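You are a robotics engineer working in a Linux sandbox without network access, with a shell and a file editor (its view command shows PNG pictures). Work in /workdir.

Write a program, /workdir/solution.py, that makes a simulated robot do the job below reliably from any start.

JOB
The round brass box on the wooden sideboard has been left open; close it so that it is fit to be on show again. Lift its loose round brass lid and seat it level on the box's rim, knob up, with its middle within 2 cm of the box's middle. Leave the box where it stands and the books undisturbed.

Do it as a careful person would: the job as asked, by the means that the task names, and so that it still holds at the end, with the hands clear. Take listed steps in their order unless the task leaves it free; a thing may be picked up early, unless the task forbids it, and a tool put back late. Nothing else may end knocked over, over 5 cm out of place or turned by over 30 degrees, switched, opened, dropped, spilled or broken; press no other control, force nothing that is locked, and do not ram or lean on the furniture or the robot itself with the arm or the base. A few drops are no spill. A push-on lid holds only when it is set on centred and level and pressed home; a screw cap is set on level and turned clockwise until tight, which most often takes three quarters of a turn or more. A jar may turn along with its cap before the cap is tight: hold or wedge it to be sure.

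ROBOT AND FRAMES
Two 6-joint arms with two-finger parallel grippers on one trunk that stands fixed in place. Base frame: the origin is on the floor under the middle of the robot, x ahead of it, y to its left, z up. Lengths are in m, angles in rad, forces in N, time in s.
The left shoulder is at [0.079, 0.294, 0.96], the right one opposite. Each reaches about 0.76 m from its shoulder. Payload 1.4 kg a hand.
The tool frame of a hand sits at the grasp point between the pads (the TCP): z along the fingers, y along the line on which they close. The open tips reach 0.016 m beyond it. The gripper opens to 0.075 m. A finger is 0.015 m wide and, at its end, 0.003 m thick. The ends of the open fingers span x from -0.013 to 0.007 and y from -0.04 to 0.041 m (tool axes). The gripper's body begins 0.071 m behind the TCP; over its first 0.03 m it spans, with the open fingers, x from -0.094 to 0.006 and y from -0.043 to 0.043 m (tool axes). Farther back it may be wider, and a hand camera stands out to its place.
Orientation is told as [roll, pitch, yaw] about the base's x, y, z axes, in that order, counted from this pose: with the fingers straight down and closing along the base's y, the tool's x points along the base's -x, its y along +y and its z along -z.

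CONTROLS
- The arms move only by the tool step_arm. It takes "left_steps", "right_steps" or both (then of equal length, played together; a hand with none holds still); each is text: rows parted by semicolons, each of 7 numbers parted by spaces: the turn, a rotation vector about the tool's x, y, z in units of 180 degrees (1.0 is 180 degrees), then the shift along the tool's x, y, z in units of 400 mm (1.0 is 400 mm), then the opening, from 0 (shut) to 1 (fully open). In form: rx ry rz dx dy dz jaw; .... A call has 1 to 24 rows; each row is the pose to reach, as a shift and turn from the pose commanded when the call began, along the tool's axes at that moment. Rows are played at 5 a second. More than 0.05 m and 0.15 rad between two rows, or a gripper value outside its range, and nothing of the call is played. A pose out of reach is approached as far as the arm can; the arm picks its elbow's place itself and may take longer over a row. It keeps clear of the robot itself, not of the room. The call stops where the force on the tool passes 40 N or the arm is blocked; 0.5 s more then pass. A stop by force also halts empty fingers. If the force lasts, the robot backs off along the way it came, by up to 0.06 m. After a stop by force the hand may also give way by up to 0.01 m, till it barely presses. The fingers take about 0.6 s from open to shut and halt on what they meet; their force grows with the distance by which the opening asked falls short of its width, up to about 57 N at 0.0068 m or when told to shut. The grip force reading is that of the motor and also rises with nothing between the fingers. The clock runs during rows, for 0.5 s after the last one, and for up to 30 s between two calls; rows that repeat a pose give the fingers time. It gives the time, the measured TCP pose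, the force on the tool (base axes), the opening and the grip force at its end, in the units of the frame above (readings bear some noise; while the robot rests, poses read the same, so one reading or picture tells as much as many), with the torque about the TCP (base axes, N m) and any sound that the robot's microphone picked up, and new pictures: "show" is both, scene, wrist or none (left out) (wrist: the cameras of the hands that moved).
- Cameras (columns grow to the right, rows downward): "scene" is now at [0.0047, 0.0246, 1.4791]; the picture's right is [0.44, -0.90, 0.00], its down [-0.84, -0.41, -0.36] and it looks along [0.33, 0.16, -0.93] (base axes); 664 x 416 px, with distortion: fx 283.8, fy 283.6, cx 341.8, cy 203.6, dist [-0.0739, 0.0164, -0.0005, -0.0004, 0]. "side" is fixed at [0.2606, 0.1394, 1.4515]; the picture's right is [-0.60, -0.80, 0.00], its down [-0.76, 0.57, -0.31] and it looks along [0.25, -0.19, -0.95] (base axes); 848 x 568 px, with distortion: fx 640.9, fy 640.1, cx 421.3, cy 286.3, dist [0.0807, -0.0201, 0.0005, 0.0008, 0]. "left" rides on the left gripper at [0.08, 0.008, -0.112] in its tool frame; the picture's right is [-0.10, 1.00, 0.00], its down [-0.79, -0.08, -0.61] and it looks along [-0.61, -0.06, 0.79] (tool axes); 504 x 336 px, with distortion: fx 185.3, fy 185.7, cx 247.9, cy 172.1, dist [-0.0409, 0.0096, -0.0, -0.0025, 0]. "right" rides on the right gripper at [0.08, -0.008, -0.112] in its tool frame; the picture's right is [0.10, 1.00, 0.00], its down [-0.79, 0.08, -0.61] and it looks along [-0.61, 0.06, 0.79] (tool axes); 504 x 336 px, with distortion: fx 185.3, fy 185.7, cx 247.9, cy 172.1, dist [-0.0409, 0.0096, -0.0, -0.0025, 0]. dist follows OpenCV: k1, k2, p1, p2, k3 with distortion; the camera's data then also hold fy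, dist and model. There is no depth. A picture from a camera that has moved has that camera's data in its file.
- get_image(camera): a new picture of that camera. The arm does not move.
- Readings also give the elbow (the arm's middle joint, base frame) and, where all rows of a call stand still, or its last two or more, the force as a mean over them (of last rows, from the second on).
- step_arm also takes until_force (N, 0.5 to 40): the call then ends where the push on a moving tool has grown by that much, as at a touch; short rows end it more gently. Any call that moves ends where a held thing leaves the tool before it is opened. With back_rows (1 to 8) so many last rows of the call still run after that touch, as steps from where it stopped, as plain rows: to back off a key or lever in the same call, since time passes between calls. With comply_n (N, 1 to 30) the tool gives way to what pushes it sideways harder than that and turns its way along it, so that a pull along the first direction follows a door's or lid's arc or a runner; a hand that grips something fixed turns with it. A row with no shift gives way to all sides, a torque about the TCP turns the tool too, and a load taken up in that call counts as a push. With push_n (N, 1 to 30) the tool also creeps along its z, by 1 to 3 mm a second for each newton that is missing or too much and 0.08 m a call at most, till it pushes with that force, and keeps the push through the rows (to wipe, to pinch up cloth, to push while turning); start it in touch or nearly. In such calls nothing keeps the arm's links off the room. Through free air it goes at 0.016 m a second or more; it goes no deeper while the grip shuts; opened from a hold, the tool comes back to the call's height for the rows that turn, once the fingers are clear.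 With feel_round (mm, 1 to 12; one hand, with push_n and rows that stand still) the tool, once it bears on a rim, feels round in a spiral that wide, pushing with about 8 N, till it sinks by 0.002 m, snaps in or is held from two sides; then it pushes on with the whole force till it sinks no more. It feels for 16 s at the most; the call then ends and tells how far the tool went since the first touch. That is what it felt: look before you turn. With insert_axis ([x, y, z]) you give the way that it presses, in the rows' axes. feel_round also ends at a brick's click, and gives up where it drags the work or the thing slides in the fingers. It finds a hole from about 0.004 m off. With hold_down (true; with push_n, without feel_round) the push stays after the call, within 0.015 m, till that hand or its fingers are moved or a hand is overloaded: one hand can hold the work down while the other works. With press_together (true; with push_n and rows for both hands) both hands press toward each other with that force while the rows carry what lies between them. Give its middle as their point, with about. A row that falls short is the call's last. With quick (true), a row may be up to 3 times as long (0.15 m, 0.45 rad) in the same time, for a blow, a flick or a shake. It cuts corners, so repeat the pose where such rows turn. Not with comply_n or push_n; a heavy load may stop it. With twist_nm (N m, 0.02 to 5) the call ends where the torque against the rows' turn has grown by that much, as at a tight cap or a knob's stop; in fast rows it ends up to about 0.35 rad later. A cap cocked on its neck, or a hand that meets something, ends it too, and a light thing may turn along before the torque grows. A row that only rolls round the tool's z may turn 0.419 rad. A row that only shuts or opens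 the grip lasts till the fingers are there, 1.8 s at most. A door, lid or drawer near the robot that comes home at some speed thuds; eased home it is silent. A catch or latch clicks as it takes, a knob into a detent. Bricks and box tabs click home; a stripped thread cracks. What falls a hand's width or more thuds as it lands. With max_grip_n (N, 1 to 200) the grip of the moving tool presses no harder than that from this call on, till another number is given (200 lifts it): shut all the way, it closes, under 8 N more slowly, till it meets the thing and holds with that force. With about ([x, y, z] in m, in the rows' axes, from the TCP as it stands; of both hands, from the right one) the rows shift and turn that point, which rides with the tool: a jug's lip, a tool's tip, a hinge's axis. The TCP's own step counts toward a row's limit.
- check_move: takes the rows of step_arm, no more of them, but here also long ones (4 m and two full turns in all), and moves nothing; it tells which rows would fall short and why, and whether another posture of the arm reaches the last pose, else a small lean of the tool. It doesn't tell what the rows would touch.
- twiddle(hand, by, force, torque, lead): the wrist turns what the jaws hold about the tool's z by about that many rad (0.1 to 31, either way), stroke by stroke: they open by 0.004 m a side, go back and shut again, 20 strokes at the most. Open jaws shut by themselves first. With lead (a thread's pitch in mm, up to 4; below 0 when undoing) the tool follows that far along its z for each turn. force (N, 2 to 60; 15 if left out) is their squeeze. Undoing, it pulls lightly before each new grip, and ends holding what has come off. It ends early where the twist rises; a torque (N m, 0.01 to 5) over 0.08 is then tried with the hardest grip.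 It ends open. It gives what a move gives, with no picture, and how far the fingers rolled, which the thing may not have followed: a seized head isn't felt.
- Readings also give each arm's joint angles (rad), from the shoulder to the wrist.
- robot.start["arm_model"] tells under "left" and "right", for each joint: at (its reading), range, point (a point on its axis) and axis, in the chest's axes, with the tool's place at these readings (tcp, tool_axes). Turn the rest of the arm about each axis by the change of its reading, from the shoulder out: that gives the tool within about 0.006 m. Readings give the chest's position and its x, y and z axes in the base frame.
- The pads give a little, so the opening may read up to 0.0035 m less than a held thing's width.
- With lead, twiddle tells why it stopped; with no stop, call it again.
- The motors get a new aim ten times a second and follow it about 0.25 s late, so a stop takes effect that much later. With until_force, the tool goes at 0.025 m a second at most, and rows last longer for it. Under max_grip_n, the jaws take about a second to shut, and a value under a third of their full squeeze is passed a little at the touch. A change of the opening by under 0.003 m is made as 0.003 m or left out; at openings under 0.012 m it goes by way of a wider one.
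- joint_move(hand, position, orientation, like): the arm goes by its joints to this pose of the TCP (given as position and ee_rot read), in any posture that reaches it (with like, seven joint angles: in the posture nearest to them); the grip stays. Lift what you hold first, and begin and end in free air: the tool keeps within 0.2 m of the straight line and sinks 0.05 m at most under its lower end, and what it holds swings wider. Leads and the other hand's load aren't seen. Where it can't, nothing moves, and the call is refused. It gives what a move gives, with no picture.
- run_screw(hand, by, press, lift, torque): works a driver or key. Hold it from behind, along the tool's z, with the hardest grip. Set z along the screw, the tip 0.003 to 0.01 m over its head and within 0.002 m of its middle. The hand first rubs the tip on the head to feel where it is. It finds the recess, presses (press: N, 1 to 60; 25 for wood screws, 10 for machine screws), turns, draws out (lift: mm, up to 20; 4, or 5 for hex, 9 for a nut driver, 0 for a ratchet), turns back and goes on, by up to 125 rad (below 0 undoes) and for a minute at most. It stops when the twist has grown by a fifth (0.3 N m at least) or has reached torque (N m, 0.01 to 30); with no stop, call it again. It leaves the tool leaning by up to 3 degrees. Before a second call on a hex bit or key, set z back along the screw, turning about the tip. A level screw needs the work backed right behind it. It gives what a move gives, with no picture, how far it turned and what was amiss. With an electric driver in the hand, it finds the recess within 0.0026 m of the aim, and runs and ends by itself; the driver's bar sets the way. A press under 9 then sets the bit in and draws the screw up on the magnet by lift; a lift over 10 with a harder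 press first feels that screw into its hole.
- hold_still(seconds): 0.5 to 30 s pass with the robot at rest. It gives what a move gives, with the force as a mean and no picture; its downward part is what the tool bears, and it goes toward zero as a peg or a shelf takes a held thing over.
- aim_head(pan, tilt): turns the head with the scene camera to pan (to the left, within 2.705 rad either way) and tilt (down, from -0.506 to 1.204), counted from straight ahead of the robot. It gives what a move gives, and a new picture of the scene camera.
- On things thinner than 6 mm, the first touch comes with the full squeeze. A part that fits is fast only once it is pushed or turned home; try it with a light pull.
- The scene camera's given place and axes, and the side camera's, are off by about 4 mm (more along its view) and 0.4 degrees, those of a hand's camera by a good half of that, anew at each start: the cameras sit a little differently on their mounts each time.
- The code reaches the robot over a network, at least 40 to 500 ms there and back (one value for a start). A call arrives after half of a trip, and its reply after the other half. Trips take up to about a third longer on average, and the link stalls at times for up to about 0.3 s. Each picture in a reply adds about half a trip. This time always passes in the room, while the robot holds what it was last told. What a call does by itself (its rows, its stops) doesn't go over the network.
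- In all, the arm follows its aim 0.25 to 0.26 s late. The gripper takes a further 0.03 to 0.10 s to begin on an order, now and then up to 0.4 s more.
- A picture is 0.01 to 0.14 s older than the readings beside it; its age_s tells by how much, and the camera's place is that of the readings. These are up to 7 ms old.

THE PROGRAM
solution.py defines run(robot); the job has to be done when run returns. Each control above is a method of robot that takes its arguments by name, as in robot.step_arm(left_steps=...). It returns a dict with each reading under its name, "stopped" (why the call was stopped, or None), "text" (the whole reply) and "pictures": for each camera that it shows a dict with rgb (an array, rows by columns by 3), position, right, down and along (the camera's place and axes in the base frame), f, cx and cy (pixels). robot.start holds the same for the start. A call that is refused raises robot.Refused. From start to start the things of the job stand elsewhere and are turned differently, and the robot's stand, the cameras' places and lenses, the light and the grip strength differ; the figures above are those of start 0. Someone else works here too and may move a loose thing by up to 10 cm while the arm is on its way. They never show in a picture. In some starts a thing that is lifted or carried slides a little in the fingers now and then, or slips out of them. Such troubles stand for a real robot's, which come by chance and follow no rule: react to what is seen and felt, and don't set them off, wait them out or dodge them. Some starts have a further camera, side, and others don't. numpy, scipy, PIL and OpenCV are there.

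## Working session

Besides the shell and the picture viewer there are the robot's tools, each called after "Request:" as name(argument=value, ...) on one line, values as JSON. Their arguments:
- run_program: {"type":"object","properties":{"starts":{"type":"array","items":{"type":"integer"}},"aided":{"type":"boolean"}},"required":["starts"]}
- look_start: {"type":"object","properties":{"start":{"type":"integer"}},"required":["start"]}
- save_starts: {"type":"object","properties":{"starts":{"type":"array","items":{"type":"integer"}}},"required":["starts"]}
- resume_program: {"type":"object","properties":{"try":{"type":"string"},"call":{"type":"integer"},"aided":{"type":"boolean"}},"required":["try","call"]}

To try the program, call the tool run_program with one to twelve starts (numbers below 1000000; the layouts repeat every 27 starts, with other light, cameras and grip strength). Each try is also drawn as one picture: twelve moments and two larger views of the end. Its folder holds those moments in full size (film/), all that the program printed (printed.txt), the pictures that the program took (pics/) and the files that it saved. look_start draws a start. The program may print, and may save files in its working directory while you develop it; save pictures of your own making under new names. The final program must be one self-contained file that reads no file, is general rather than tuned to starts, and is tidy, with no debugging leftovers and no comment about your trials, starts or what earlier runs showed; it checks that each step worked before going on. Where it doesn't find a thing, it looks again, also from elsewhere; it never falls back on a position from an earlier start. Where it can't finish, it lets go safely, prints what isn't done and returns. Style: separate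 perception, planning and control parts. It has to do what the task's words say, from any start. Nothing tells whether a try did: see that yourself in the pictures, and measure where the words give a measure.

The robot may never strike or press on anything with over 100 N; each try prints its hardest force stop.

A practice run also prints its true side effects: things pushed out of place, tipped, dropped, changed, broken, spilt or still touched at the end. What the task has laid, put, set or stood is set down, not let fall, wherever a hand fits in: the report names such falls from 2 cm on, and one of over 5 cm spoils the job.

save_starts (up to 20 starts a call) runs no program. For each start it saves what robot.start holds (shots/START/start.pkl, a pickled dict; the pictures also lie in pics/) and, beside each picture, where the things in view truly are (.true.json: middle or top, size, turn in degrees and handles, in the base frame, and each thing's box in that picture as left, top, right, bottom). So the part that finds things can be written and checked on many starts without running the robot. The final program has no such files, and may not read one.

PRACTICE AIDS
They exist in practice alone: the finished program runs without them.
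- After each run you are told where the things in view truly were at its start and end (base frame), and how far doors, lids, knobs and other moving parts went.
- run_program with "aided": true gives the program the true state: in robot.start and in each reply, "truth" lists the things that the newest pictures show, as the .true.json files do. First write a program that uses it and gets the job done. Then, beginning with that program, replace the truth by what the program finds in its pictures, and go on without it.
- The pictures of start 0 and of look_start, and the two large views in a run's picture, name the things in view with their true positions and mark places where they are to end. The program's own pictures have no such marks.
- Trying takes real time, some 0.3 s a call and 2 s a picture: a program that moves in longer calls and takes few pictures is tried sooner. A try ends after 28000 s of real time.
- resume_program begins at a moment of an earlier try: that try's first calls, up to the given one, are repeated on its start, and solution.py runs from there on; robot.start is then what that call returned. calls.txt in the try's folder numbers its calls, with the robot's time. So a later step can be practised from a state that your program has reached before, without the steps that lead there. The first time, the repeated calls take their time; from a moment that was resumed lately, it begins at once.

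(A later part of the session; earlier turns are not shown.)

```bash
cd /workdir; cat dev/p_plan.py
```

```text
# ----------------------------------------------------------------------------- planning

CAMERA_IN_TOOL = np.array([0.08, 0.0, -0.112])
CAMERA_RADIUS = 0.022
STRAIGHTEST_ELBOW = 0.33
LEANS = np.radians(np.arange(30, 66, 2))            # of the fingers from straight down, away from the shoulder
STEEPER_LEANS = np.radians([24, 18, 12, 6, 0])
MOST_LEAN_ON_TABLE = np.radians(58)                 # beyond this the hand's camera would meet the sideboard
SWINGS = np.radians([0, 10, -10, 20, -20, 30, -30, 40, -40, 50, -50, 60, -60])
RELAY_COST = np.radians(13)                         # a second pick is worth this much less lean


class Chain:
    """An arm's kinematics, from the robot's own model of it."""

    def __init__(self, start, side):
        model = start["arm_model"][side]
        chest, origin = np.array(start["chest axes"]).T, np.array(start["chest position"])
        self.used = [index for index, axis in enumerate(model["axis"]) if any(axis)]
        self.zero = np.array(model["at"])[self.used]
        self.lowest, self.highest = np.array(model["range"])[self.used].T
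        self.lowest[2] = STRAIGHTEST_ELBOW
        self.points = np.array(model["point"])[self.used] @ chest.T + origin
        self.axes = unit(np.array(model["axis"])[self.used] @ chest.T)
        self.tool = Frame(chest @ model["tcp"] + origin,
                          Rotation.from_matrix(chest @ np.array(model["tool_axes"]).T).as_matrix())

    def forward(self, joints):
        """The tool's frame, and a point on each joint's axis and its direction."""
        link, points, axes = Frame(np.zeros(3), np.eye(3)), [], []
        for point, axis, angle in zip(self.points, self.axes, joints - self.zero):
            points.append(link.place_of(point))
            axes.append(link.rotation @ axis)
            link = link.turned(axes[-1] * angle, points[-1])
        tool = Frame(link.place_of(self.tool.position), link.rotation @ self.tool.rotation)
        return tool, np.array(points), np.array(axes)

    def inverse(self, frame, joints):
        """The joints that come nearest to a frame, and by how much they miss it."""
        for _ in range(40):
            tool, points, axes = self.forward(joints)
            miss = np.r_[frame.position - tool.position, 0.3 * turn_of(frame.rotation @ tool.rotation.T)]
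            slope = np.vstack([np.cross(axes, tool.position - points).T, 0.3 * axes.T])
            for _ in range(2):
                step = np.linalg.solve(slope.T @ slope + 1e-6 * np.eye(6), slope.T @ miss)
                slope[:, (joints <= self.lowest) & (step < 0) | (joints >= self.highest) & (step > 0)] = 0
            if np.abs(step).max() < 1e-4:
                break
            joints = np.clip(joints + step * min(1, 0.3 / np.abs(step).max()), self.lowest, self.highest)
        return joints, np.linalg.norm(miss)

    def raised(self, joints, rise):
        """The joints after the shoulder alone has raised the tool."""
        tool, points, axes = self.forward(joints)
        return joints + np.eye(6)[1] * rise / np.cross(axes[1], tool.position - points[1])[2]

    def above(self, frame, rise):
        return self.forward(self.raised(self.inverse(frame, self.zero)[0], rise))[0]

    def outward(self, place):
        return unit((place - self.points[0]) * [1, 1, 0])

    def facing(self, place, lean, swing=0.0):
        """The turn of a hand that leans toward a place, swung aside from the arm's own plane."""
        x, y, _ = self.outward(place)
        return turn((np.arctan2(y, x) + swing) * UP) @ turn([0, -lean, 0]) @ FINGERS_DOWN

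    def reaches(self, frame, spare=0.0):
        return self.inverse(frame.shifted(spare * self.outward(frame.position)), self.zero)[1] < 2e-4


@dataclass(frozen=True)
class Scene:
    lid: np.ndarray
    box: np.ndarray
    books: np.ndarray

    def from_books(self, place):
        return flat_distance(self.books, place).min(initial=1.0)


@dataclass(frozen=True)
class Hold:
    """How a hand stands to the lid while it has the knob."""
    lean: float
    swing: float = 0.0

    @property
    def knob_in_tool(self):
        """Midway across the pads; the farther the hand has to lean, the nearer to their tips."""
        return np.array([-0.003, 0.0, np.interp(np.degrees(self.lean), [44, 54], [0.004, 0.009])])

    def frame(self, chain, lid):
        knob = along_axis(lid, KNOB_HEIGHT)
        rotation = turn(turn_between(UP, axis_of(lid))) @ chain.facing(knob, self.lean, self.swing)
        return Frame(knob - rotation @ self.knob_in_tool, rotation)


@dataclass(frozen=True)
class Move:
    """One carry of the lid by one hand: onto the box, or to a spot on the sideboard."""
    side: str
    take: Hold
    leave: Hold
    spot: np.ndarray = None


def mouth_of(box):
    """The lid's pose as its plug dips into the box."""
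    return pose_of(along_axis(box, RIM_HEIGHT - 0.0015), axis_of(box))


def spare_reach(lean):
    """Reach to keep in hand for errors; at the arm's limit a great deal of lean buys little of it."""
    return np.interp(np.degrees(lean), [40, 56, 64], [0.012, 0.004, 0.0])


def camera_is_clear(frame, scene):
    for back, up in ((0.0, 0.0), (0.03, 0.02)):
        camera = frame.drawn_back(back, up).place_of(CAMERA_IN_TOOL)
        height = camera[2] - CAMERA_RADIUS - scene.box[2]
        if height < BOOKS_HEIGHT and scene.from_books(camera) < CAMERA_RADIUS + 0.02:
            return False
        if height < RIM_HEIGHT + 0.005 and flat_distance(camera, scene.box) < DISC_RADIUS + CAMERA_RADIUS + 0.01:
            return False
    return True


def find_hold(chain, lid, lean, scene, spare):
    """A hold at this lean that the arm reaches with its camera clear, swung aside no more than needed."""
    for swing in SWINGS:
        frame = Hold(lean, swing).frame(chain, lid)
        if camera_is_clear(frame, scene) and chain.reaches(frame, spare):
            return Hold(lean, swing)
        if swing == 0 and not chain.reaches(frame, spare):
            break
    return None


def seating_holds(chain, scene):
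    """The holds with which an arm can seat the lid, from the least lean on."""
    holds = (find_hold(chain, mouth_of(scene.box), lean, scene, spare_reach(lean)) for lean in LEANS)
    return [hold for hold in holds if hold]


def direct_move(side, chain, scene, holds):
    for leave in holds:
        lean = min(leave.lean, MOST_LEAN_ON_TABLE)
        take = find_hold(chain, scene.lid, lean, scene, spare_reach(lean))
        if take:
            return Move(side, take, leave)
        if leave.lean >= MOST_LEAN_ON_TABLE:
            break
    return None


def free_spots(scene):
    """Places for the lid, the roomiest first. Whatever lies between things that stand on the sideboard is sideboard."""
    angles = np.linspace(0, 2 * np.pi, 24)
    feet = [pose[:2] + circle_points(radius, 0.0, angles)[:, :2] for pose, radius in ((scene.box, DISC_RADIUS), (scene.lid, 0.04))]
    top = cv2.convexHull(np.vstack(feet + [scene.books]).astype(np.float32))
    steps = np.arange(-0.3, 0.3, 0.01)
    spots = []
    for place in scene.lid[:2] + np.stack(np.meshgrid(steps, steps), -1).reshape(-1, 2):
        room = min(cv2.pointPolygonTest(top, tuple(place), True),
                   flat_distance(place, scene.box) - 2 * DISC_RADIUS, scene.from_books(place) - DISC_RADIUS - 0.01)
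        if room > 0.012:
            spots.append((room, pose_of(np.r_[place, scene.box[2]])))
    return [spot for _, spot in sorted(spots, key=lambda item: -item[0])]


def relay_move(chains, scene, seater, lean):
    """A carry to a spot from which the seating arm can take the lid at the lean it needs."""
    lean = min(lean, MOST_LEAN_ON_TABLE)
    takes = []
    for side, chain in chains.items():
        holds = (find_hold(chain, scene.lid, first, scene, spare_reach(first))
                 for first in np.r_[LEANS[0], STEEPER_LEANS, LEANS[1:]] if first <= MOST_LEAN_ON_TABLE)
        takes += [(side, take) for take in [next(filter(None, holds), None)] if take]
    for spot in free_spots(scene):
        if find_hold(chains[seater], spot, lean, scene, 0.02):
            for side, take in sorted(takes, key=lambda item: item[1].lean):
                leave = find_hold(chains[side], spot, take.lean, scene, 0.01)
                if leave:
                    return Move(side, take, leave, spot)
    return None


def plan_move(chains, scene):
    """The next carry: straight onto the box if one hand can do that well, else first to where the other can."""
    holds = {side: seating_holds(chain, scene) for side, chain in chains.items()}
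    able = sorted((side for side in chains if holds[side]), key=lambda side: holds[side][0].lean)
    if not able:
        raise Setback("the box is out of reach")
    direct = min(filter(None, (direct_move(side, chains[side], scene, holds[side]) for side in able)),
                 key=lambda move: move.leave.lean + abs(move.take.swing) / 5, default=None)
    least_lean = holds[able[0]][0].lean
    if direct and direct.leave.lean < max(least_lean + RELAY_COST, np.radians(49)):
        return direct
    move = relay_move(chains, scene, able[0], least_lean) or direct
    if move is None:
        raise Setback("no hand can take the lid where it lies")
    return move


def landing_frame(chain, hand, lid, target, swing):
    """The frame in which a hand brings the lid, as it now holds it, to a target: as level as the arm can."""
    axis = axis_of(target)
    level = hand.turned(turn_between(axis_of(lid), axis), lid[:3]).shifted(target[:3] - lid[:3])
    sideways = turn(swing * UP) @ np.cross(UP, chain.outward(target[:3]))
    level = level.turned(axis * (turn_between(level.rotation[:, 1], sideways) @ axis), target[:3])
    for slant in sorted(np.radians(np.arange(-12, 12.5, 0.5)), key=abs):
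        frame = level.turned(slant * sideways, target[:3])
        if frame.place_of(CAMERA_IN_TOOL)[2] > TABLE_HEIGHT + CAMERA_RADIUS and chain.reaches(frame):
            return frame
    raise Setback("the lid cannot be brought there as it is held")


def carry_path(hand, lid, hover, box):
    """Straight up, then across; high enough for the box's rim before the lid comes near it."""
    lifted = hand.shifted((0.025 + DISC_RADIUS * np.hypot(*lid[3:])) * UP)
    way = flat_distance(hand.position, hover.position)
    share = np.clip((flat_distance(lid, box) - 2 * DISC_RADIUS - 0.03) / max(way, 0.01), 0, 1)
    risen = lifted.toward(hover, share)
    return lifted, risen.shifted(max(hover.position[2] + 0.005 - risen.position[2], 0) * UP), hover


def lookout(chain, pose):
    """A frame from which a hand's camera has all of a thing in view, below the fingertips."""
    place = pose[:3] + 0.02 * UP
    lean = np.radians(np.interp(flat_distance(place, chain.points[0]), [0.35, 0.6], [10, 38]))
    return Frame(place, chain.facing(place, lean)).drawn_back(0.17, 0.0)


def path_overhead(start, goal):
    """Up, across above the books, and down."""
    corners = [frame.shifted(max(TABLE_HEIGHT + BOOKS_HEIGHT + 0.04 - frame.position[2], 0) * UP) for frame in (start, goal)]
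    return (*corners, goal)
```

```bash
cd /workdir; cat dev/p_ctl.py dev/p_job.py dev/p_dbg.py
```

```text
# ----------------------------------------------------------------------------- control

DEAD_BAND = np.array([4, 15, 8, 6.5, 6, 6]) * 1e-3       # rad that a moving joint trails its aim, by friction
GIVE = np.array([0.024, 0.024, 0.024, 0.17, 0.17, 0.17])  # rad that a joint yields to the lid, for each m of lever
READY_OPENING = 0.7
MOST_ROWS = 24


class Arm:
    """Moves one hand. The joints are soft and stick, so each is aimed past its goal by as much as it will trail."""

    def __init__(self, robot, side):
        self.robot, self.side = robot, side
        self.chain = Chain(robot.start, side)
        self.opening = 1.0
        self.loaded = False
        self.parked = False
        self.droop, self.band = np.zeros(6), DEAD_BAND
        self._read(robot.start)
        self._set_aim(self.frame)

    def _read(self, reply):
        turned = Rotation.from_euler("xyz", reply[f"{self.side}_ee_rot"]).as_matrix()
        self.frame = Frame(np.array(reply[f"{self.side}_position"]), turned @ FINGERS_DOWN)
        self.joints = np.array(reply[f"{self.side}_joint angles"])[self.chain.used]
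        self.width = reply[f"{self.side}_grip_width"]

    def _set_aim(self, frame):
        self.aim, self.aim_joints = frame, self.chain.inverse(frame, self.joints)[0]

    def _sag(self, joints):
        tool, points, axes = self.chain.forward(joints)
        return self.loaded * GIVE * np.cross(axes, tool.position - points)[:, 2]

    def _play(self, aims):
        """Sends the joints' aims as rows of step_arm."""
        for first in range(0, len(aims), MOST_ROWS):
            batch = aims[first:first + MOST_ROWS]
            frames = [self.chain.forward(joints)[0] for joints in batch]
            to_tool = self.aim.rotation.T
            rows = [np.r_[turn_of(to_tool @ frame.rotation) / np.pi, to_tool @ (frame.position - self.aim.position) / 0.4,
                          self.opening] for frame in frames]
            text = ";".join(" ".join(f"{value:.6f}" for value in row) for row in rows)
            reply = self.robot.step_arm(**{f"{self.side}_steps": text})
            self._read(reply)
            self.parked = False
            self.aim, self.aim_joints = frames[-1], batch[-1]
            trouble = reply["stopped"] or next((key for key in reply if "out of reach" in key), None)
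            if trouble:
                self._set_aim(self.frame)
                raise Setback(f"{self.side} arm: {trouble}")

    def _follow(self, path, in_free_air=True):
        """Takes the joints along a path, and learns from where they stop how far they trail."""
        start = joints = self.joints
        slack = self.aim_joints - joints - self.droop - self._sag(joints)
        pull = np.clip(slack / self.band, -1, 1)
        aims = []
        for goal in path:
            pull = np.clip(pull + 3 * (goal - joints) / self.band, -1, 1)
            aims.append(goal + self.droop + self._sag(goal) + pull * self.band)
            joints = goal
        self._play(aims + aims[-1:])
        if in_free_air:
            moved = (np.abs(pull) > 0.99) & ((self.joints - start) * pull > 0.004)
            short = np.clip(path[-1] - self.joints, -0.012, 0.012) * moved
            self.droop = self.droop + 0.2 * short
            self.band = np.clip(self.band + 0.2 * short * pull, 0.4 * DEAD_BAND, 2 * DEAD_BAND)

    def glide(self, *frames, step=0.012):
        """Straight lines from frame to frame."""
        path, here = [self.joints], self.frame
        for frame in frames:
            count = int(1 + max(np.linalg.norm(frame.position - here.position) / step,
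                                np.linalg.norm(turn_of(here.rotation.T @ frame.rotation)) / 0.07))
            for share in np.arange(1, count + 1) / count:
                path.append(self.chain.inverse(here.toward(frame, share), path[-1])[0])
            here = frame
        self._follow(path[1:])

    def nudge(self, frame):
        """Closes a gap of a few mm across the fingers with base and wrist, which stick least."""
        across = frame.rotation[:, :2].T
        for _ in range(3):
            gap = across @ (frame.position - self.frame.position)
            if np.linalg.norm(gap) < 0.0015:
                break
            tool, points, axes = self.chain.forward(self.joints)
            goal = self.joints.copy()
            goal[[0, 3]] += np.linalg.solve(across @ np.cross(axes, tool.position - points)[[0, 3]].T, gap)
            self._follow([goal])

    def travel(self, frame):
        """A long way through free air, by the joints."""
        goal = self.chain.inverse(frame, self.chain.zero)[0]
        count = int(2 + np.abs(goal - self.joints).sum() / 0.12)
        self._follow(list(np.linspace(self.joints, goal, count + 1)[1:]))

    def set_down(self, drop):
        """Sinks by the shoulder alone, which keeps the way down exact, until the load rests on something."""
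        for attempt in range(5):
            height = self.frame.position[2]
            depths = np.linspace(0, drop, int(2 + drop / 0.003))[1:]
            self._follow([self.chain.raised(self.joints, -depth) for depth in depths], in_free_air=False)
            if attempt and height - self.frame.position[2] < 0.0015:
                return
            drop = 0.005
        raise Setback("the lid met nothing to rest on")

    def grip(self):
        self.opening = 0.0
        self._play([self.aim_joints] * 3)
        self.loaded = self.has_knob()

    def has_knob(self):
        return abs(self.width - KNOB_WIDTH) < 0.005

    def release(self):
        """Takes the strain off the joints, so that the hand stays where it is, and opens."""
        self.loaded = False
        slack = self.joints + self.droop
        self._play([slack] * 2)
        self.opening = READY_OPENING
        self._play([slack] * 3)

    def park(self):
        """Stands the hand upright, high and out of the head's view of the sideboard."""
        if self.parked:
            return
        shoulder = self.chain.points[0]
        place = np.array([shoulder[0] + 0.25, shoulder[1] * 1.15, 0.86])
        frame = Frame(place, self.chain.facing(place, 0.0))
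        like = np.insert(self.chain.inverse(frame, self.chain.zero)[0], 2, 0.0)
        reply = self.robot.joint_move(hand=self.side, position=place.tolist(), like=like.tolist(),
                                      orientation=Rotation.from_matrix(frame.rotation @ FINGERS_DOWN).as_euler("xyz").tolist())
        self._read(reply)
        self._set_aim(self.frame if reply["stopped"] else frame)
        self.parked = not reply["stopped"]

    def look(self):
        return View(self.robot.get_image(camera=self.side)["pictures"][self.side])


# ----------------------------------------------------------------------------- the job

HEAD_AIMS = ((0.15, 1.05), (0.45, 1.2), (-0.2, 1.1), (0.15, 0.8))
MOST_ROUNDS = 10


class Job:
    def __init__(self, robot):
        self.robot = robot
        self.arms = {side: Arm(robot, side) for side in ("left", "right")}
        self.chains = {side: arm.chain for side, arm in self.arms.items()}
        self.scene = None
        self.head_error = np.zeros(5)

    def survey(self):
        """Finds lid, box and books with the head, the hands out of the way."""
        for arm in self.arms.values():
            arm.park()
        for pan, tilt in HEAD_AIMS:
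            view = View(self.robot.aim_head(pan=pan, tilt=tilt)["pictures"]["scene"])
            lid, box = search_lid(view), search_box(view)
            if lid is not None and box is None and self.scene and flat_distance(lid, self.scene.box) < 2 * DISC_RADIUS:
                box = self.scene.box + self.head_error
            if lid is not None and box is not None:
                books = find_books(view, lid, box)
                self.scene = Scene(lid - self.head_error, box - self.head_error, books - self.head_error[:2])
                return
        raise Setback("the lid or the box is not to be seen")

    def bring_out(self, side):
        for other, arm in self.arms.items():
            if other != side:
                arm.park()
        return self.arms[side]

    def inspect(self, arm, pose):
        frame = lookout(arm.chain, pose)
        if arm.parked:
            arm.travel(frame)
        else:
            arm.glide(*path_overhead(arm.frame, frame), step=0.025)
        return arm.look()

    def inspect_box(self, arm):
        old = self.scene
        view = self.inspect(arm, old.box)
        lid = measure_lid(view, old.lid) if flat_distance(old.lid, old.box) < 2 * DISC_RADIUS else None
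        box = measure_box(view, old.box, lid)
        if box is None:
            raise Setback("the box is not where it was seen")
        self.scene = replace(old, box=box)

    def inspect_lid(self, arm):
        lid = measure_lid(self.inspect(arm, self.scene.lid), self.scene.lid)
        if lid is None:
            raise Setback("the lid is not where it was seen")
        self.scene = replace(self.scene, lid=lid)

    def choose_move(self):
        """Plans until the hand that is to work has seen for itself what the plan rests on."""
        seen = set()
        while True:
            move = plan_move(self.chains, self.scene)
            arm = self.bring_out(move.side)
            if move.spot is None and ("box", move.side) not in seen:
                seen.add(("box", move.side))
                self.inspect_box(arm)
            elif ("lid", move.side) not in seen:
                seen.add(("lid", move.side))
                self.inspect_lid(arm)
            else:
                return move

    def take(self, arm, hold):
        """Closes in on the knob, looking again on the way, and grips it."""
        arm.opening = READY_OPENING
        arm.glide(*path_overhead(arm.frame, hold.frame(arm.chain, self.scene.lid).drawn_back(0.025, 0.06))[1:], step=0.025)
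        for back, up in ((0.025, 0.015), (0.0, 0.0)):
            arm.glide(hold.frame(arm.chain, self.scene.lid).drawn_back(back, up), step=0.008)
            lid = measure_lid(arm.look(), self.scene.lid)
            if lid is None or np.linalg.norm(lid[:3] - self.scene.lid[:3]) > 0.012:
                raise Setback("the lid has moved")
            self.scene = replace(self.scene, lid=lid)
        arm.nudge(hold.frame(arm.chain, self.scene.lid))
        arm.grip()
        if not arm.loaded:
            raise Setback("the fingers missed the knob")

    def watch_lid(self, arm, lid, hand):
        """Where the lid is now, given where it was when the hand stood in another frame."""
        view = arm.look()
        lid = measure_lid(view, carried_along(lid, hand, arm.frame)) if arm.has_knob() else None
        if lid is None:
            raise Setback("the lid has slipped")
        return lid, arm.frame, view

    def carry(self, arm, target, swing):
        lid, hand = self.scene.lid, arm.frame
        hover = arm.chain.above(landing_frame(arm.chain, hand, lid, target, swing), 0.022)
        arm.glide(*carry_path(hand, lid, hover, self.scene.box))
        return self.watch_lid(arm, lid, hand)

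    def put_aside(self, arm, move):
        spot = pose_of(np.r_[move.spot[:2], self.scene.box[2]])
        lid, hand, _ = self.carry(arm, spot, move.leave.swing)
        arm.set_down(lid[2] - spot[2])
        self.let_go(arm)

    def seat(self, arm, move):
        """Centres the lid over the box by sight and lowers it in."""
        lid, hand, view = self.carry(arm, mouth_of(self.scene.box), move.leave.swing)
        for attempt in range(6):
            box = measure_box(view, self.scene.box, lid)
            if box is None:
                raise Setback("the box is not under the lid")
            mouth = mouth_of(box)
            gap = lid[2] - mouth[2]
            entering = carried_along(lid, arm.chain.forward(arm.joints)[0], arm.chain.forward(arm.chain.raised(arm.joints, -gap))[0])
            if attempt and flat_distance(entering, mouth) < 0.0008 + 0.0003 * attempt:
                break
            arm.glide(arm.chain.above(landing_frame(arm.chain, hand, lid, mouth, move.leave.swing), 0.014), step=0.005)
            lid, hand, view = self.watch_lid(arm, lid, hand)
        arm.set_down(lid[2] - mouth[2] + PLUG_DEPTH)
        self.scene = replace(self.scene, lid=mouth, box=box)
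        self.let_go(arm)

    def let_go(self, arm):
        arm.release()
        arm.glide(arm.frame.drawn_back(0.012, 0.012), arm.frame.drawn_back(0.025, 0.08))

    def is_closed(self, arm):
        view = self.inspect(arm, self.scene.box)
        lid = measure_lid(view, self.scene.lid)
        box = None if lid is None else measure_box(view, self.scene.box, lid)
        return box is not None and sits_home(lid, box)

    def back_off(self):
        for arm in self.arms.values():
            if not arm.parked:
                self.let_go(arm)

    def run(self):
        for _ in range(MOST_ROUNDS):
            try:
                self.survey()
                move = self.choose_move()
                arm = self.arms[move.side]
                self.take(arm, move.take)
                if move.spot is not None:
                    self.put_aside(arm, move)
                    continue
                self.seat(arm, move)
                if self.is_closed(arm):
                    arm.park()
                    return True
                print("The lid does not sit home yet.")
            except Setback as setback:
                print(f"Starting over: {setback}.")
                self.back_off()
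        return False


def run(robot):
    if Job(robot).run():
        print("The box is closed.")
    else:
        print("Not done: the lid is not seated on the box.")

# ---- practice only
import pickle
np.set_printoptions(linewidth=200,suppress=True,precision=1)
LOG=[];TRUTH={};SHOTS=[]
def say(*a): LOG.append(' '.join(str(x) for x in a))
class Spy:
    def __init__(s,robot): s._r=robot;s.start=robot.start;s.Refused=robot.Refused;s.last=robot.start;s.rec(robot.start)
    def rec(s,r):
        for t in r.get('truth',[]) or []: TRUTH[t['name']]=t
    def __getattr__(s,n):
        f=getattr(s._r,n)
        def g(**k):
            r=f(**k);s.rec(r);s.last=r;return r
        return g
_follow=Arm._follow
def follow(self,path,in_free_air=True):
    q0=self.joints
    try: _follow(self,path,in_free_air)
    finally:
        f=self.chain.forward(path[-1])[0];g=self.chain.forward(self.joints)[0];o=self.chain.outward(f.position);e=g.position-f.position
        say('  %s t%.0f n%d err rad/lat/z'%(self.side[0],self.robot.last.get('time',0),len(path)),np.array([e@o,e@np.cross(UP,o),e[2]])*1e3,'dq',((path[-1]-q0)*1e3).round().astype(int),'eq',((self.joints-path[-1])*1e3).round().astype(int),'droop',(self.droop*1e3).round().astype(int),'el %.2f'%self.joints[2],'w',self.width)
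Arm._follow=follow
def dump():
    open('log.txt','w').write('\n'.join(LOG)+'\n');pickle.dump(SHOTS,open('shots.pkl','wb'))
def tfoot(n):
    t=TRUTH[n];return np.r_[t['centre'][:2],t['centre'][2]-(0.0205 if 'lid' in n else 0.0225)]
CTX={}
_look=Arm.look
def look(self):
    r=self.robot.get_image(camera=self.side)
    import inspect as I
    tag='/'.join(f.function for f in I.stack()[1:4] if f.function not in('run','wrapped'))
    SHOTS.append(dict(tag=tag,side=self.side,pic=r['pictures'][self.side],lid=TRUTH.get('brass lid'),box=TRUTH.get('round brass box'),hand=(self.frame.position,self.frame.rotation),joints=self.joints,width=self.width,fits=[]))
    CTX['arm']=self
    say('LOOK',len(SHOTS)-1,tag,'lean %.1f'%np.degrees(np.arccos(-self.frame.rotation[2,2])))
    if TRUTH: say('   true lid',tfoot('brass lid')*1e3,'tilt',TRUTH['brass lid']['tilt'],'box',tfoot('round brass box')*1e3,'off',(tfoot('brass lid')-tfoot('round brass box'))*1e3-[0,0,40])
    return View(r['pictures'][self.side])
Arm.look=look
_locate=locate
def locate(*a,**k):
    r=_locate(*a,**k);CTX['m']=r[1];return r
_ml,_mb=measure_lid,measure_box
def report(name,guess,p,extra):
    SHOTS[-1]['fits'].append((name,guess,p,extra));name0=name
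    if p is None: say('   %s NOT FOUND'%name,'m%.2f'%CTX['m'])
    else: say('   %s'%name[-3:],'m%.2f'%CTX['m'],p[:3]*1e3,'slope',np.degrees(p[3:]),'from guess',(p-guess)[:3]*1e3,*(('err',(p[:3]-tfoot(name))*1e3) if TRUTH else ()))
def measure_lid(view,guess,*a,**k):
    p=_ml(view,guess,*a,**k);report('brass lid',guess,p,None)
    return pose_of(tfoot('brass lid')) if USE_TRUTH else p
def measure_box(view,guess,lid=None,*a,**k):
    p=_mb(view,guess,lid,*a,**k);report('round brass box',guess,p,lid)
    if p is not None and lid is not None: say('   REL',(lid[:3]-along_axis(p,0.04))*1e3,'slant',np.degrees(lid[3:]-p[3:]))
    return pose_of(tfoot('round brass box')) if USE_TRUTH else p
_plan=plan_move
def plan_move(chains,scene):
    m=_plan(chains,scene);say('PLAN %s take %.0f/%.0f leave %.0f/%.0f'%(m.side,*np.degrees([m.take.lean,m.take.swing,m.leave.lean,m.leave.swing])),'' if m.spot is None else m.spot[:2]*1e3,'lid',scene.lid[:3]*1e3,'box',scene.box[:3]*1e3);return m
_print=print
def print(*a): say('PRINT',*a);_print(*a)
if 'run' in globals():
    _run=run
    def run(robot):
        try: _run(Spy(robot))
        finally: dump()
```

```bash
cd /workdir; ls runs | tail -8; for s in 25 21; do echo == $s; cut -c1-210 runs/013_start$s/log.txt; done
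```

```text
010_start8
011_start19
012_start2
012_start22
013_start0
013_start19
013_start21
013_start25
== 25
PLAN left take 30/0 leave 30/0 [541.9 155.2] lid [561.9 165.2 558.3] box [713.1 -19.1 560.2]
  l t11 n18 err rad/lat/z [ 1.7 -1.5 -1. ] dq [ 438  529 -132 -901   -7   -3] eq [ 2  5 -2 -8 -5 -3] droop [ 0 -1  0  2  1  1] el 1.95 w 0.075
LOOK 0 inspect/inspect_lid/choose_move lean 29.3
   true lid [556.  154.  559.5] tilt 0 box [709.  -29.  559.5] off [-153.  183.  -40.]
   lid m0.82 [569.2 153.9 565.7] slope [-2.8 -0.9] from guess [  7.3 -11.3   7.4] err [13.2 -0.1  6.2]
PLAN right take 58/0 leave 64/0  lid [569.2 153.9 565.7] box [713.1 -19.1 560.2]
  r t20 n29 err rad/lat/z [-1.6  1.1 -0. ] dq [  582  1014 -1027  -657    -5    -2] eq [ 1 -6 12 -4 -5 -3] droop [ 0  1 -2  1  1  1] el 1.06 w 0.075
LOOK 1 inspect/inspect_box/choose_move lean 37.8
   true lid [556.  154.  559.5] tilt 0 box [709.  -29.  559.5] off [-153.  183.  -40.]
   box m0.79 [721.3 -17.6 581.6] slope [-5.1  0.5] from guess [ 8.2  1.5 21.4] err [12.3 11.4 22.1]
PLAN right take 58/0 leave 60/0  lid [569.2 153.9 565.7] box [721.3 -17.6 581.6]
  r t24 n10 err rad/lat/z [-4.   0.9 -4.2] dq [ 321 -124  238 -116    5    3] eq [ 2  1 13 -4  2  5] droop [-1  1 -5  1  1  0] el 1.32 w 0.075
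LOOK 2 inspect/inspect_lid/choose_move lean 37.5
   true lid [556.  154.  559.5] tilt 0 box [709.  -29.  559.5] off [-153.  183.  -40.]
   lid m0.80 [564.9 175.4 582.8] slope [-5.4 -1.5] from guess [-4.2 21.5 17. ] err [ 8.9 21.4 23.3]
PLAN right take 58/0 leave 60/0  lid [564.9 175.4 582.8] box [721.3 -17.6 581.6]
  r t26 n8 err rad/lat/z [-2.6 -0.3 -1. ] dq [  39  281 -151 -575   31  -39] eq [ 1 -6 15 -3  5 -1] droop [-1  2 -7  2 -1  0] el 1.18 w 0.053
  r t28 n6 err rad/lat/z [-0.3  0.8 -1.1] dq [  -1  161 -144  -22   -5    1] eq [ 1  3  1 -8 -2 -3] droop [-1  2 -7  3  0  0] el 1.04 w 0.053
LOOK 3 take lean 63.2
   true lid [556.  154.  559.5] tilt 0 box [709.  -29.  559.5] off [-153.  183.  -40.]
   lid m0.77 [553.3 171.8 583.7] slope [-5.  -2.2] from guess [-11.6  -3.5   1. ] err [-2.7 17.8 24.2]
PRINT Starting over: the lid has moved.
  r t34 n9 err rad/lat/z [0.  0.1 0.4] dq [   3 -364  377  -14    3    2] eq [-1 -1  2 -2 -5 -2] droop [-1  2 -8  3  0  0] el 1.41 w 0.053
PLAN left take 30/0 leave 30/0 [541.8 155.2] lid [561.8 165.2 558.4] box [713.  -19.  560.2]
  l t43 n18 err rad/lat/z [-1.2 -0.2 -1.2] dq [ 438  533 -132 -906    0    7] eq [0 3 0 4 0 7] droop [ 0 -2  1  1  1 -1] el 1.95 w 0.075
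LOOK 4 inspect/inspect_lid/choose_move lean 28.7
   true lid [556.  154.  559.5] tilt 0 box [709.  -29.  559.5] off [-153.  183.  -40.]
   lid m0.77 [569.3 154.5 565.8] slope [-3. -1.] from guess [  7.5 -10.7   7.4] err [13.3  0.5  6.3]
PLAN right take 58/0 leave 64/0  lid [569.3 154.5 565.8] box [713.  -19.  560.2]
  r t52 n29 err rad/lat/z [ 0.  -0.4  0.4] dq [  579  1013 -1033  -668    -5     7] eq [-1 -2  3 -2 -2  3] droop [ 0  2 -8  4  0 -1] el 1.06 w 0.053
LOOK 5 inspect/inspect_box/choose_move lean 38.1
   true lid [556.  154.  559.5] tilt 0 box [709.  -29.  559.5] off [-153.  183.  -40.]
   box m0.80 [721.5 -17.6 581.3] slope [-5.   0.6] from guess [ 8.4  1.4 21.2] err [12.5 11.4 21.8]
PLAN right take 58/0 leave 60/0  lid [569.3 154.5 565.8] box [721.5 -17.6 581.3]
  r t56 n10 err rad/lat/z [-3.7  0.8 -2.1] dq [ 324 -126  244 -116    2   -3] eq [ 1 -5 16 -5  0  2] droop [ -1   3 -11   4   0  -1] el 1.32 w 0.053
LOOK 6 inspect/inspect_lid/choose_move lean 37.7
   true lid [556.  154.  559.5] tilt 0 box [709.  -29.  559.5] off [-153.  183.  -40.]
   lid m0.81 [565.1 175.3 583. ] slope [-5.3 -1.4] from guess [-4.2 20.8 17.2] err [ 9.1 21.3 23.5]
PLAN right take 58/0 leave 60/0  lid [565.1 175.3 583. ] box [721.5 -17.6 581.3]
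  r t58 n8 err rad/lat/z [-0.3 -1.9 -2.1] dq [  39  285 -153 -572   32  -36] eq [-3  5 -4  2  1 -1] droop [  0   2 -10   3   0  -1] el 1.16 w 0.053
  r t60 n6 err rad/lat/z [1.5 0.5 0.7] dq [   3  149 -125  -27   -1    1] eq [ 1  4 -8 -1  3  1] droop [ 0  1 -8  4  0 -1] el 1.03 w 0.053
LOOK 7 take lean 63.2
   true lid [556.  154.  559.5] tilt 0 box [709.  -29.  559.5] off [-153.  183.  -40.]
   lid m0.75 [552.4 173.4 583.8] slope [-5.1 -2.2] from guess [-12.7  -1.9   0.8] err [-3.6 19.4 24.3]
PRINT Starting over: the lid has moved.
  r t65 n9 err rad/lat/z [ 2.3  0.6 -0.4] dq [   2 -365  377  -14    1    0] eq [  1   9 -10  -7  -1  -2] droop [ 0 -1 -6  4  0 -1] el 1.39 w 0.053
PLAN left take 30/0 leave 30/0 [541.8 155.2] lid [561.8 165.2 558.4] box [713.1 -19.  560.2]
  l t75 n18 err rad/lat/z [-2.8 -1.3 -2.7] dq [ 438  533 -136 -903   -2    0] eq [ 2  4  7 -3 -2  3] droop [-1 -2 -1  2  1 -1] el 1.96 w 0.075
LOOK 8 inspect/inspect_lid/choose_move lean 28.7
   true lid [556.  154.  559.5] tilt 0 box [709.  -29.  559.5] off [-153.  183.  -40.]
   lid m0.76 [569.5 154.2 566. ] slope [-3. -1.] from guess [  7.7 -11.    7.6] err [13.5  0.2  6.5]
PLAN right take 58/0 leave 64/0  lid [569.5 154.2 566. ] box [713.1 -19.  560.2]
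  r t84 n29 err rad/lat/z [-1.8  0.4 -0.4] dq [  581  1013 -1031  -666    -5     7] eq [ 1 -4  8  1  0  2] droop [-1  0 -8  3  0 -1] el 1.06 w 0.053
LOOK 9 inspect/inspect_box/choose_move lean 37.7
   true lid [556.  154.  559.5] tilt 0 box [709.  -29.  559.5] off [-153.  183.  -40.]
   box m0.82 [721.3 -17.6 581.3] slope [-5.   0.5] from guess [ 8.3  1.4 21.1] err [12.3 11.4 21.8]
PLAN right take 58/0 leave 60/0  lid [569.5 154.2 566. ] box [721.3 -17.6 581.3]
  r t87 n10 err rad/lat/z [-2.9  0.8 -1.5] dq [ 321 -125  239 -119    0   -2] eq [ 2 -2  6  6  2  2] droop [-1  1 -9  3  0 -1] el 1.31 w 0.053
LOOK 10 inspect/inspect_lid/choose_move lean 37.4
   true lid [556.  154.  559.5] tilt 0 box [709.  -29.  559.5] off [-153.  183.  -40.]
   lid m0.82 [565.7 175.2 583.2] slope [-5.3 -1.4] from guess [-3.7 21.  17.3] err [ 9.7 21.2 23.7]
PLAN right take 58/0 leave 60/0  lid [565.7 175.2 583.2] box [721.3 -17.6 581.3]
  r t90 n8 err rad/lat/z [-0.1  0.6 -0.3] dq [  38  283 -145 -582   31  -36] eq [ 2  1 -2  4  3 -4] droop [-1  0 -9  3 -1  0] el 1.16 w 0.053
  r t92 n6 err rad/lat/z [ 0.6 -1.9 -0.1] dq [  -2  154 -127  -29   -3    4] eq [-2  2 -7  6  3 -1] droop [-1  0 -7  1 -1  0] el 1.02 w 0.053
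LOOK 11 take lean 62.9
   true lid [556.  154.  559.5] tilt 0 box [709.  -29.  559.5] off [-153.  183.  -40.]
   lid m0.77 [553.1 171.9 583.1] slope [-5.  -2.1] from guess [-12.7  -3.3  -0.1] err [-2.9 17.9 23.6]
PRINT Starting over: the lid has moved.
  r t97 n9 err rad/lat/z [ 1.  -0.8  0.8] dq [   2 -366  377  -11    2    0] eq [-2  1 -2 -3 -2 -2] droop [-1  0 -7  1 -1  0] el 1.40 w 0.053
PLAN left take 30/0 leave 30/0 [541.8 155.2] lid [561.8 165.2 558.4] box [713.1 -19.  560.2]
  l t107 n18 err rad/lat/z [-0.7 -1.   0.1] dq [ 438  531 -136 -904   -2    2] eq [ 2 -1  2  1  0  5] droop [-1 -2 -1  1  1 -2] el 1.95 w 0.075
LOOK 12 inspect/inspect_lid/choose_move lean 28.9
   true lid [556.  154.  559.5] tilt 0 box [709.  -29.  559.5] off [-153.  183.  -40.]
   lid m0.76 [569.4 154.2 565.5] slope [-3. -1.] from guess [  7.6 -11.    7.1] err [13.4  0.2  6. ]
PLAN right take 58/0 leave 64/0  lid [569.4 154.2 565.5] box [713.1 -19.  560.2]
  r t116 n29 err rad/lat/z [ 2.6 -1.3  1.4] dq [  581  1013 -1027  -668    -3     9] eq [-3  3 -9 -1 -4  3] droop [ 0 -1 -5  2  0 -1] el 1.04 w 0.053
LOOK 13 inspect/inspect_box/choose_move lean 38.3
   true lid [556.  154.  559.5] tilt 0 box [709.  -29.  559.5] off [-153.  183.  -40.]
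   box m0.78 [721.8 -17.7 581.7] slope [-5.   0.5] from guess [ 8.7  1.4 21.5] err [12.8 11.3 22.2]
PLAN right take 58/0 leave 60/0  lid [569.4 154.2 565.5] box [721.8 -17.7 581.7]
  r t119 n10 err rad/lat/z [-1.4  0.7 -1.1] dq [ 325 -131  256 -118    4   -3] eq [ 2 -1  6 -2  3  3] droop [-1 -1 -6  2 -1 -1] el 1.31 w 0.053
LOOK 14 inspect/inspect_lid/choose_move lean 37.9
   true lid [556.  154.  559.5] tilt 0 box [709.  -29.  559.5] off [-153.  183.  -40.]
   lid m0.83 [565.  175.6 583. ] slope [-5.3 -1.5] from guess [-4.5 21.4 17.5] err [ 9.  21.6 23.5]
PLAN right take 58/0 leave 60/0  lid [565.  175.6 583. ] box [721.8 -17.7 581.7]
  r t122 n8 err rad/lat/z [-0.7  0.5 -3.1] dq [  39  281 -142 -577   29  -36] eq [ 2  7 -9 12  6  2] droop [-1 -2 -4 -1 -2 -1] el 1.16 w 0.053
  r t124 n6 err rad/lat/z [-0.8 -0.3  0.2] dq [  -2  148 -120  -37   -6   -2] eq [-1 -4 10 -9 -1  2] droop [-1 -1 -6  1 -2 -1] el 1.04 w 0.053
LOOK 15 take lean 63.0
   true lid [556.  154.  559.5] tilt 0 box [709.  -29.  559.5] off [-153.  183.  -40.]
   lid m0.78 [554.1 171.4 584.2] slope [-5.  -2.2] from guess [-10.9  -4.2   1.2] err [-1.9 17.4 24.7]
  r t126 n4 err rad/lat/z [ 0.8 -0.7  1.9] dq [   3  156 -237   79   -8    6] eq [ 0 -4  5 -7  5  1] droop [-1 -1 -7  3 -2 -2] el 0.81 w 0.053
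LOOK 16 take lean 63.5
   true lid [556.  154.  559.5] tilt 0 box [709.  -29.  559.5] off [-153.  183.  -40.]
   lid m0.54 [548.3 171.6 583.2] slope [-4.7 -2. ] from guess [-5.8  0.2 -1. ] err [-7.7 17.6 23.7]
  r t127 n1 err rad/lat/z [-0.1  0.  -0.6] dq [ 6  0  0 18  0  0] eq [ 0  2 -8 13 -2  0] droop [-1 -1 -6  0 -2 -2] el 0.81 w 0.053
  r t129 n26 err rad/lat/z [-90.1 236.6 -64.6] dq [-360  101 -473  327    7   -8] eq [ 360 -101  473 -327   -7    8] droop [-1 -1 -6  0 -2 -2] el 0.80 w 0.0202
== 21
PLAN left take 30/10 leave 30/0  lid [367.5 206.  556.7] box [579.4   8.2 560.6]
  l t13 n24 err rad/lat/z [-1.7  0.2 -0.5] dq [  690   654  -251 -1055    -5    -3] eq [-1 -1  2  6 -5 -9] droop [ 0  0  0 -1  1  2] el 1.83 w 0.0749
LOOK 0 inspect/inspect_box/choose_move lean 37.2
   true lid [361.  205.  559.5] tilt 0 box [572.    6.  559.5] off [-211.  199.  -40.]
   box m0.84 [572.2   6.4 555.3] slope [-1.1 -2.9] from guess [-7.2 -1.7 -5.4] err [ 0.2  0.4 -4.2]
PLAN left take 30/10 leave 30/0  lid [367.5 206.  556.7] box [572.2   6.4 555.3]
  l t16 n11 err rad/lat/z [-1.1  0.7  2.5] dq [-214 -379  427  425    5    9] eq [ -2 -11   4   8   0   0] droop [ 1  3 -1 -3  1  2] el 2.26 w 0.0749
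LOOK 1 inspect/inspect_lid/choose_move lean 9.9
   true lid [361.  205.  559.5] tilt 0 box [572.    6.  559.5] off [-211.  199.  -40.]
   lid m1.00 [357.8 208.8 556.3] slope [ 0.8 -1.7] from guess [-9.8  2.8 -0.3] err [-3.2  3.8 -3.2]
PLAN right take 30/0 leave 30/0  lid [357.8 208.8 556.3] box [572.2   6.4 555.3]
  r t24 n24 err rad/lat/z [ 0.9  3.4 -2.2] dq [  714   663  -250 -1081    -9     0] eq [ 7  8 -6 -3  2  7] droop [-1 -2  1  1  0  0] el 1.82 w 0.0749
LOOK 2 inspect/inspect_box/choose_move lean 37.6
   true lid [361.  205.  559.5] tilt 0 box [572.    6.  559.5] off [-211.  199.  -40.]
   box m0.76 [573.1  23.1 581.1] slope [-4.1 -2.2] from guess [ 0.9 16.7 25.9] err [ 1.1 17.1 21.6]
PLAN right take 30/0 leave 30/0  lid [357.8 208.8 556.3] box [573.1  23.1 581.1]
  r t28 n12 err rad/lat/z [-2.3 -0.  -2.1] dq [495 -26  20  21  -2  -7] eq [-1  1  9 -8 -4 -2] droop [-1 -2  1  2  0  0] el 1.85 w 0.0749
LOOK 3 inspect/inspect_lid/choose_move lean 36.6
   true lid [361.  205.  559.5] tilt 0 box [572.    6.  559.5] off [-211.  199.  -40.]
   lid m0.75 [353.3 232.1 584.1] slope [-2.5 -4.1] from guess [-4.4 23.4 27.7] err [-7.7 27.1 24.6]
PLAN right take 30/0 leave 30/0  lid [353.3 232.1 584.1] box [573.1  23.1 581.1]
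  r t30 n6 err rad/lat/z [ 0.3 -1.7  0.6] dq [  28  345 -723  412    7    1] eq [-2 -1 -1  1  2 -1] droop [-1 -2  1  2 -1  0] el 1.12 w 0.053
  r t33 n6 err rad/lat/z [ 0.3 -0.4  0.7] dq [  2 122 -53 -68  -2   1] eq [ 0 -2  2 -2  2  1] droop [-1 -1  1  3 -1  0] el 1.07 w 0.053
LOOK 4 take lean 34.8
   true lid [420.  128.  559.5] tilt 0 box [572.    6.  559.5] off [-152.  122.  -40.]
   brass lid NOT FOUND m0.08
PRINT Starting over: the lid has moved.
  r t38 n9 err rad/lat/z [-2.3  0.6 -3.8] dq [   1 -307  185  121    0    2] eq [ 0  3  9 -6 -2  2] droop [-1 -2 -1  4 -1  0] el 1.27 w 0.053
PLAN left take 30/0 leave 30/0  lid [426.8 129.3 557.6] box [579.3   8.1 560.7]
  l t50 n24 err rad/lat/z [ 1.3 -0.5  0.9] dq [  688   658  -269 -1051    -3    -5] eq [ 1  0 -2 -1 -2 -3] droop [ 1  3 -1 -3  1  2] el 1.83 w 0.0749
LOOK 5 inspect/inspect_box/choose_move lean 37.7
   true lid [420.  128.  559.5] tilt 0 box [572.    6.  559.5] off [-152.  122.  -40.]
   box m0.85 [572.6   6.5 555.2] slope [-1.1 -2.9] from guess [-6.7 -1.6 -5.5] err [ 0.6  0.5 -4.3]
PLAN left take 30/0 leave 30/0  lid [426.8 129.3 557.6] box [572.6   6.5 555.2]
  l t52 n8 err rad/lat/z [-1.3 -1.3 -1.6] dq [ -77 -268  248  397    2    3] eq [ 4  3  5 -6  2  5] droop [ 0  2 -2 -1  1  2] el 2.08 w 0.0749
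LOOK 6 inspect/inspect_lid/choose_move lean 16.0
   true lid [420.  128.  559.5] tilt 0 box [572.    6.  559.5] off [-152.  122.  -40.]
   lid m0.94 [419.4 131.9 555.5] slope [ 0.2 -2. ] from guess [-7.4  2.5 -2. ] err [-0.6  3.9 -4. ]
PLAN left take 30/0 leave 30/0  lid [419.4 131.9 555.5] box [572.6   6.5 555.2]
  l t55 n6 err rad/lat/z [ 0.5 -2.1 -2. ] dq [  18  212  117 -554   33   -5] eq [ 5  8 -7  1  1  5] droop [-1  0 -2 -2  1  2] el 2.19 w 0.053
  l t57 n6 err rad/lat/z [ 0.3 -0.2  0.5] dq [  -5  165  -50 -118   -1   -5] eq [ 1 -1  0  1  3  5] droop [-2  1 -2 -2  1  2] el 2.14 w 0.053
LOOK 7 take lean 29.1
   true lid [420.  128.  559.5] tilt 0 box [572.    6.  559.5] off [-152.  122.  -40.]
   lid m0.87 [421.2 129.1 555. ] slope [-0.4 -2.8] from guess [ 1.8 -2.7 -0.5] err [ 1.2  1.1 -4.5]
  l t59 n6 err rad/lat/z [1.  1.  1.6] dq [  10  159 -134  -26   14   -9] eq [-3 -5  3 -4  0  2] droop [-1  2 -2 -1  1  2] el 2.01 w 0.053
LOOK 8 take lean 29.4
   true lid [420.  128.  559.5] tilt 0 box [572.    6.  559.5] off [-152.  122.  -40.]
   lid m0.70 [420.7 126.4 555.7] slope [-0.4 -2.8] from guess [-0.5 -2.7  0.7] err [ 0.7 -1.6 -3.8]
  l t61 n1 err rad/lat/z [0.5 1.9 0.2] dq [8 0 0 2 0 0] eq [-3  0  0 -2  5  0] droop [-1  2 -2 -1  1  2] el 2.01 w 0.053
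  l t62 n1 err rad/lat/z [-0.4  2.5 -0.3] dq [7 0 0 2 0 0] eq [-5  1  0  0  4  0] droop [-1  2 -2 -1  1  2] el 2.01 w 0.053
  l t63 n1 err rad/lat/z [0.4 2.3 0.1] dq [6 0 0 2 0 0] eq [-6  0  0 -2  0  0] droop [-1  2 -2 -1  1  2] el 2.01 w 0.053
  l t71 n25 err rad/lat/z [ 0.2 -0.6  2. ] dq [   69   303 -1206   858     3    -9] eq [ 1 -3 -2  6  2  5] droop [-1  2 -2 -2  1  2] el 0.80 w 0.0203
LOOK 9 watch_lid/carry/seat lean 32.3
   true lid [580.   -2.  624.5] tilt 2 box [572.    6.  559.5] off [ 8. -8. 25.]
   lid m0.65 [583.3  -5.4 623.1] slope [-3.  -1.7] from guess [ 0.  -1.8 -0.1] err [ 3.3 -3.4 -1.4]
   box m0.95 [575.5   6.8 559.7] slope [-0.8 -2.8] from guess [3.  0.3 4.6] err [3.5 0.8 0.2]
   REL [  8.4 -10.3  23.4] slant [-2.1  1.1]
  l t73 n2 err rad/lat/z [ 0.2 -0.3  2.1] dq [ -9  17 -18  17  -8  -6] eq [  2 -10  13  -7   6   3] droop [-1  4 -4 -1  1  2] el 0.79 w 0.0203
LOOK 10 watch_lid/seat lean 31.6
   true lid [578.    1.  621.5] tilt 2 box [572.    6.  559.5] off [ 6. -5. 22.]
   lid m0.68 [582.9  -0.  620.2] slope [-2.4 -2.1] from guess [-0.1 -0.1  0.1] err [ 4.9 -1.  -1.3]
   box m0.88 [576.6   9.3 560.1] slope [-0.8 -2.7] from guess [4.  2.8 5. ] err [4.6 3.3 0.6]
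   REL [ 6.9 -7.4 20.2] slant [-1.6  0.6]
  l t75 n1 err rad/lat/z [0.5 2.5 1.8] dq [-7  7 -8  5 -6 -4] eq [-3 -7  8 -5  3 -1] droop [ 0  4 -4 -1  1  2] el 0.79 w 0.0203
LOOK 11 watch_lid/seat lean 31.6
   true lid [581.    5.  621.5] tilt 2 box [572.    6.  559.5] off [ 9. -1. 22.]
   lid m0.69 [585.2   4.2 619.9] slope [-2.4 -2.1] from guess [ 0.3 -0.1 -0.1] err [ 4.2 -0.8 -1.6]
   box m0.92 [576.1   9.2 559.1] slope [-0.7 -2.9] from guess [3.5 2.7 4. ] err [ 4.1  3.2 -0.4]
   REL [ 9.6 -3.  20.9] slant [-1.7  0.8]
  l t76 n1 err rad/lat/z [-0.9 -1.4 -0.4] dq [  4  11 -14  10  -2   1] eq [ 3 -2  5 -1  2  4] droop [-1  5 -5 -1  1  2] el 0.79 w 0.0203
LOOK 12 watch_lid/seat lean 31.0
   true lid [579.    6.  618.5] tilt 1 box [572.    6.  559.5] off [ 7.  0. 19.]
   lid m0.69 [581.8   2.  617.1] slope [-2.  -2.2] from guess [-0.1  0.   0.1] err [ 2.8 -4.  -1.4]
   box m0.91 [574.4   6.3 559.2] slope [-0.6 -2.9] from guess [ 1.9 -0.2  4. ] err [ 2.4  0.3 -0.3]
   REL [ 7.8 -2.2 18. ] slant [-1.4  0.7]
  l t78 n1 err rad/lat/z [-0.3  0.2 -0.5] dq [  3  10 -23  16  -2  -3] eq [  0  -5  13 -12   2   1] droop [-1  6 -8  2  1  2] el 0.78 w 0.0203
LOOK 13 watch_lid/seat lean 31.1
   true lid [578.    3.  617.5] tilt 1 box [572.    6.  559.5] off [ 6. -3. 18.]
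   lid m0.68 [580.8  -0.4 616.1] slope [-1.9 -2.2] from guess [-0.2  0.1  0. ] err [ 2.8 -3.4 -1.4]
   box m0.87 [574.8   6.3 560. ] slope [-0.8 -2.7] from guess [ 2.2 -0.2  4.8] err [2.8 0.3 0.5]
   REL [ 6.5 -4.7 16.2] slant [-1.2  0.5]
  l t80 n6 err rad/lat/z [ 2.9 -1.2  2.9] dq [ 0 31  0  0  0  0] eq [  2   2 -16   8   0   0] droop [-1  6 -8  2  1  2] el 0.76 w 0.0203
  l t81 n2 err rad/lat/z [ 0.9 -0.   1.1] dq [0 9 0 0 0 0] eq [  0  -7  12 -12   0   0] droop [-1  6 -8  2  1  2] el 0.77 w 0.0203
  l t82 n2 err rad/lat/z [4.2 1.1 5.4] dq [0 9 0 0 0 0] eq [ -2  -1 -19  11   0   0] droop [-1  6 -8  2  1  2] el 0.75 w 0.0203
  l t88 n9 err rad/lat/z [-1.9  0.8 -2.5] dq [   3 -335  266   68    1    3] eq [-2  4  1  4 -1  1] droop [-1  5 -8  1  1  2] el 0.99 w 0.0523
  l t90 n6 err rad/lat/z [ 0.4  0.8 -3. ] dq [ -20 -319  844 -676  -61   10] eq [-2 10 -2 -9  0  3] droop [-1  3 -7  3  1  2] el 1.83 w 0.0523
LOOK 14 inspect/is_closed lean 37.2
   true lid [571.    6.  599.5] tilt 0 box [572.    6.  559.5] off [-1.  0.  0.]
   lid m0.77 [573.9   5.7 594.3] slope [-0.8 -2.9] from guess [-0.4  1.5 -9.1] err [ 2.9 -0.3 -5.2]
   box m1.00 [574.1   8.3 556.2] slope [-1.  -2.8] from guess [-0.8  2.  -3.8] err [ 2.1  2.3 -3.3]
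   REL [ 0.5 -0.6 -1.8] slant [ 0.2 -0.2]
PRINT The box is closed.
```

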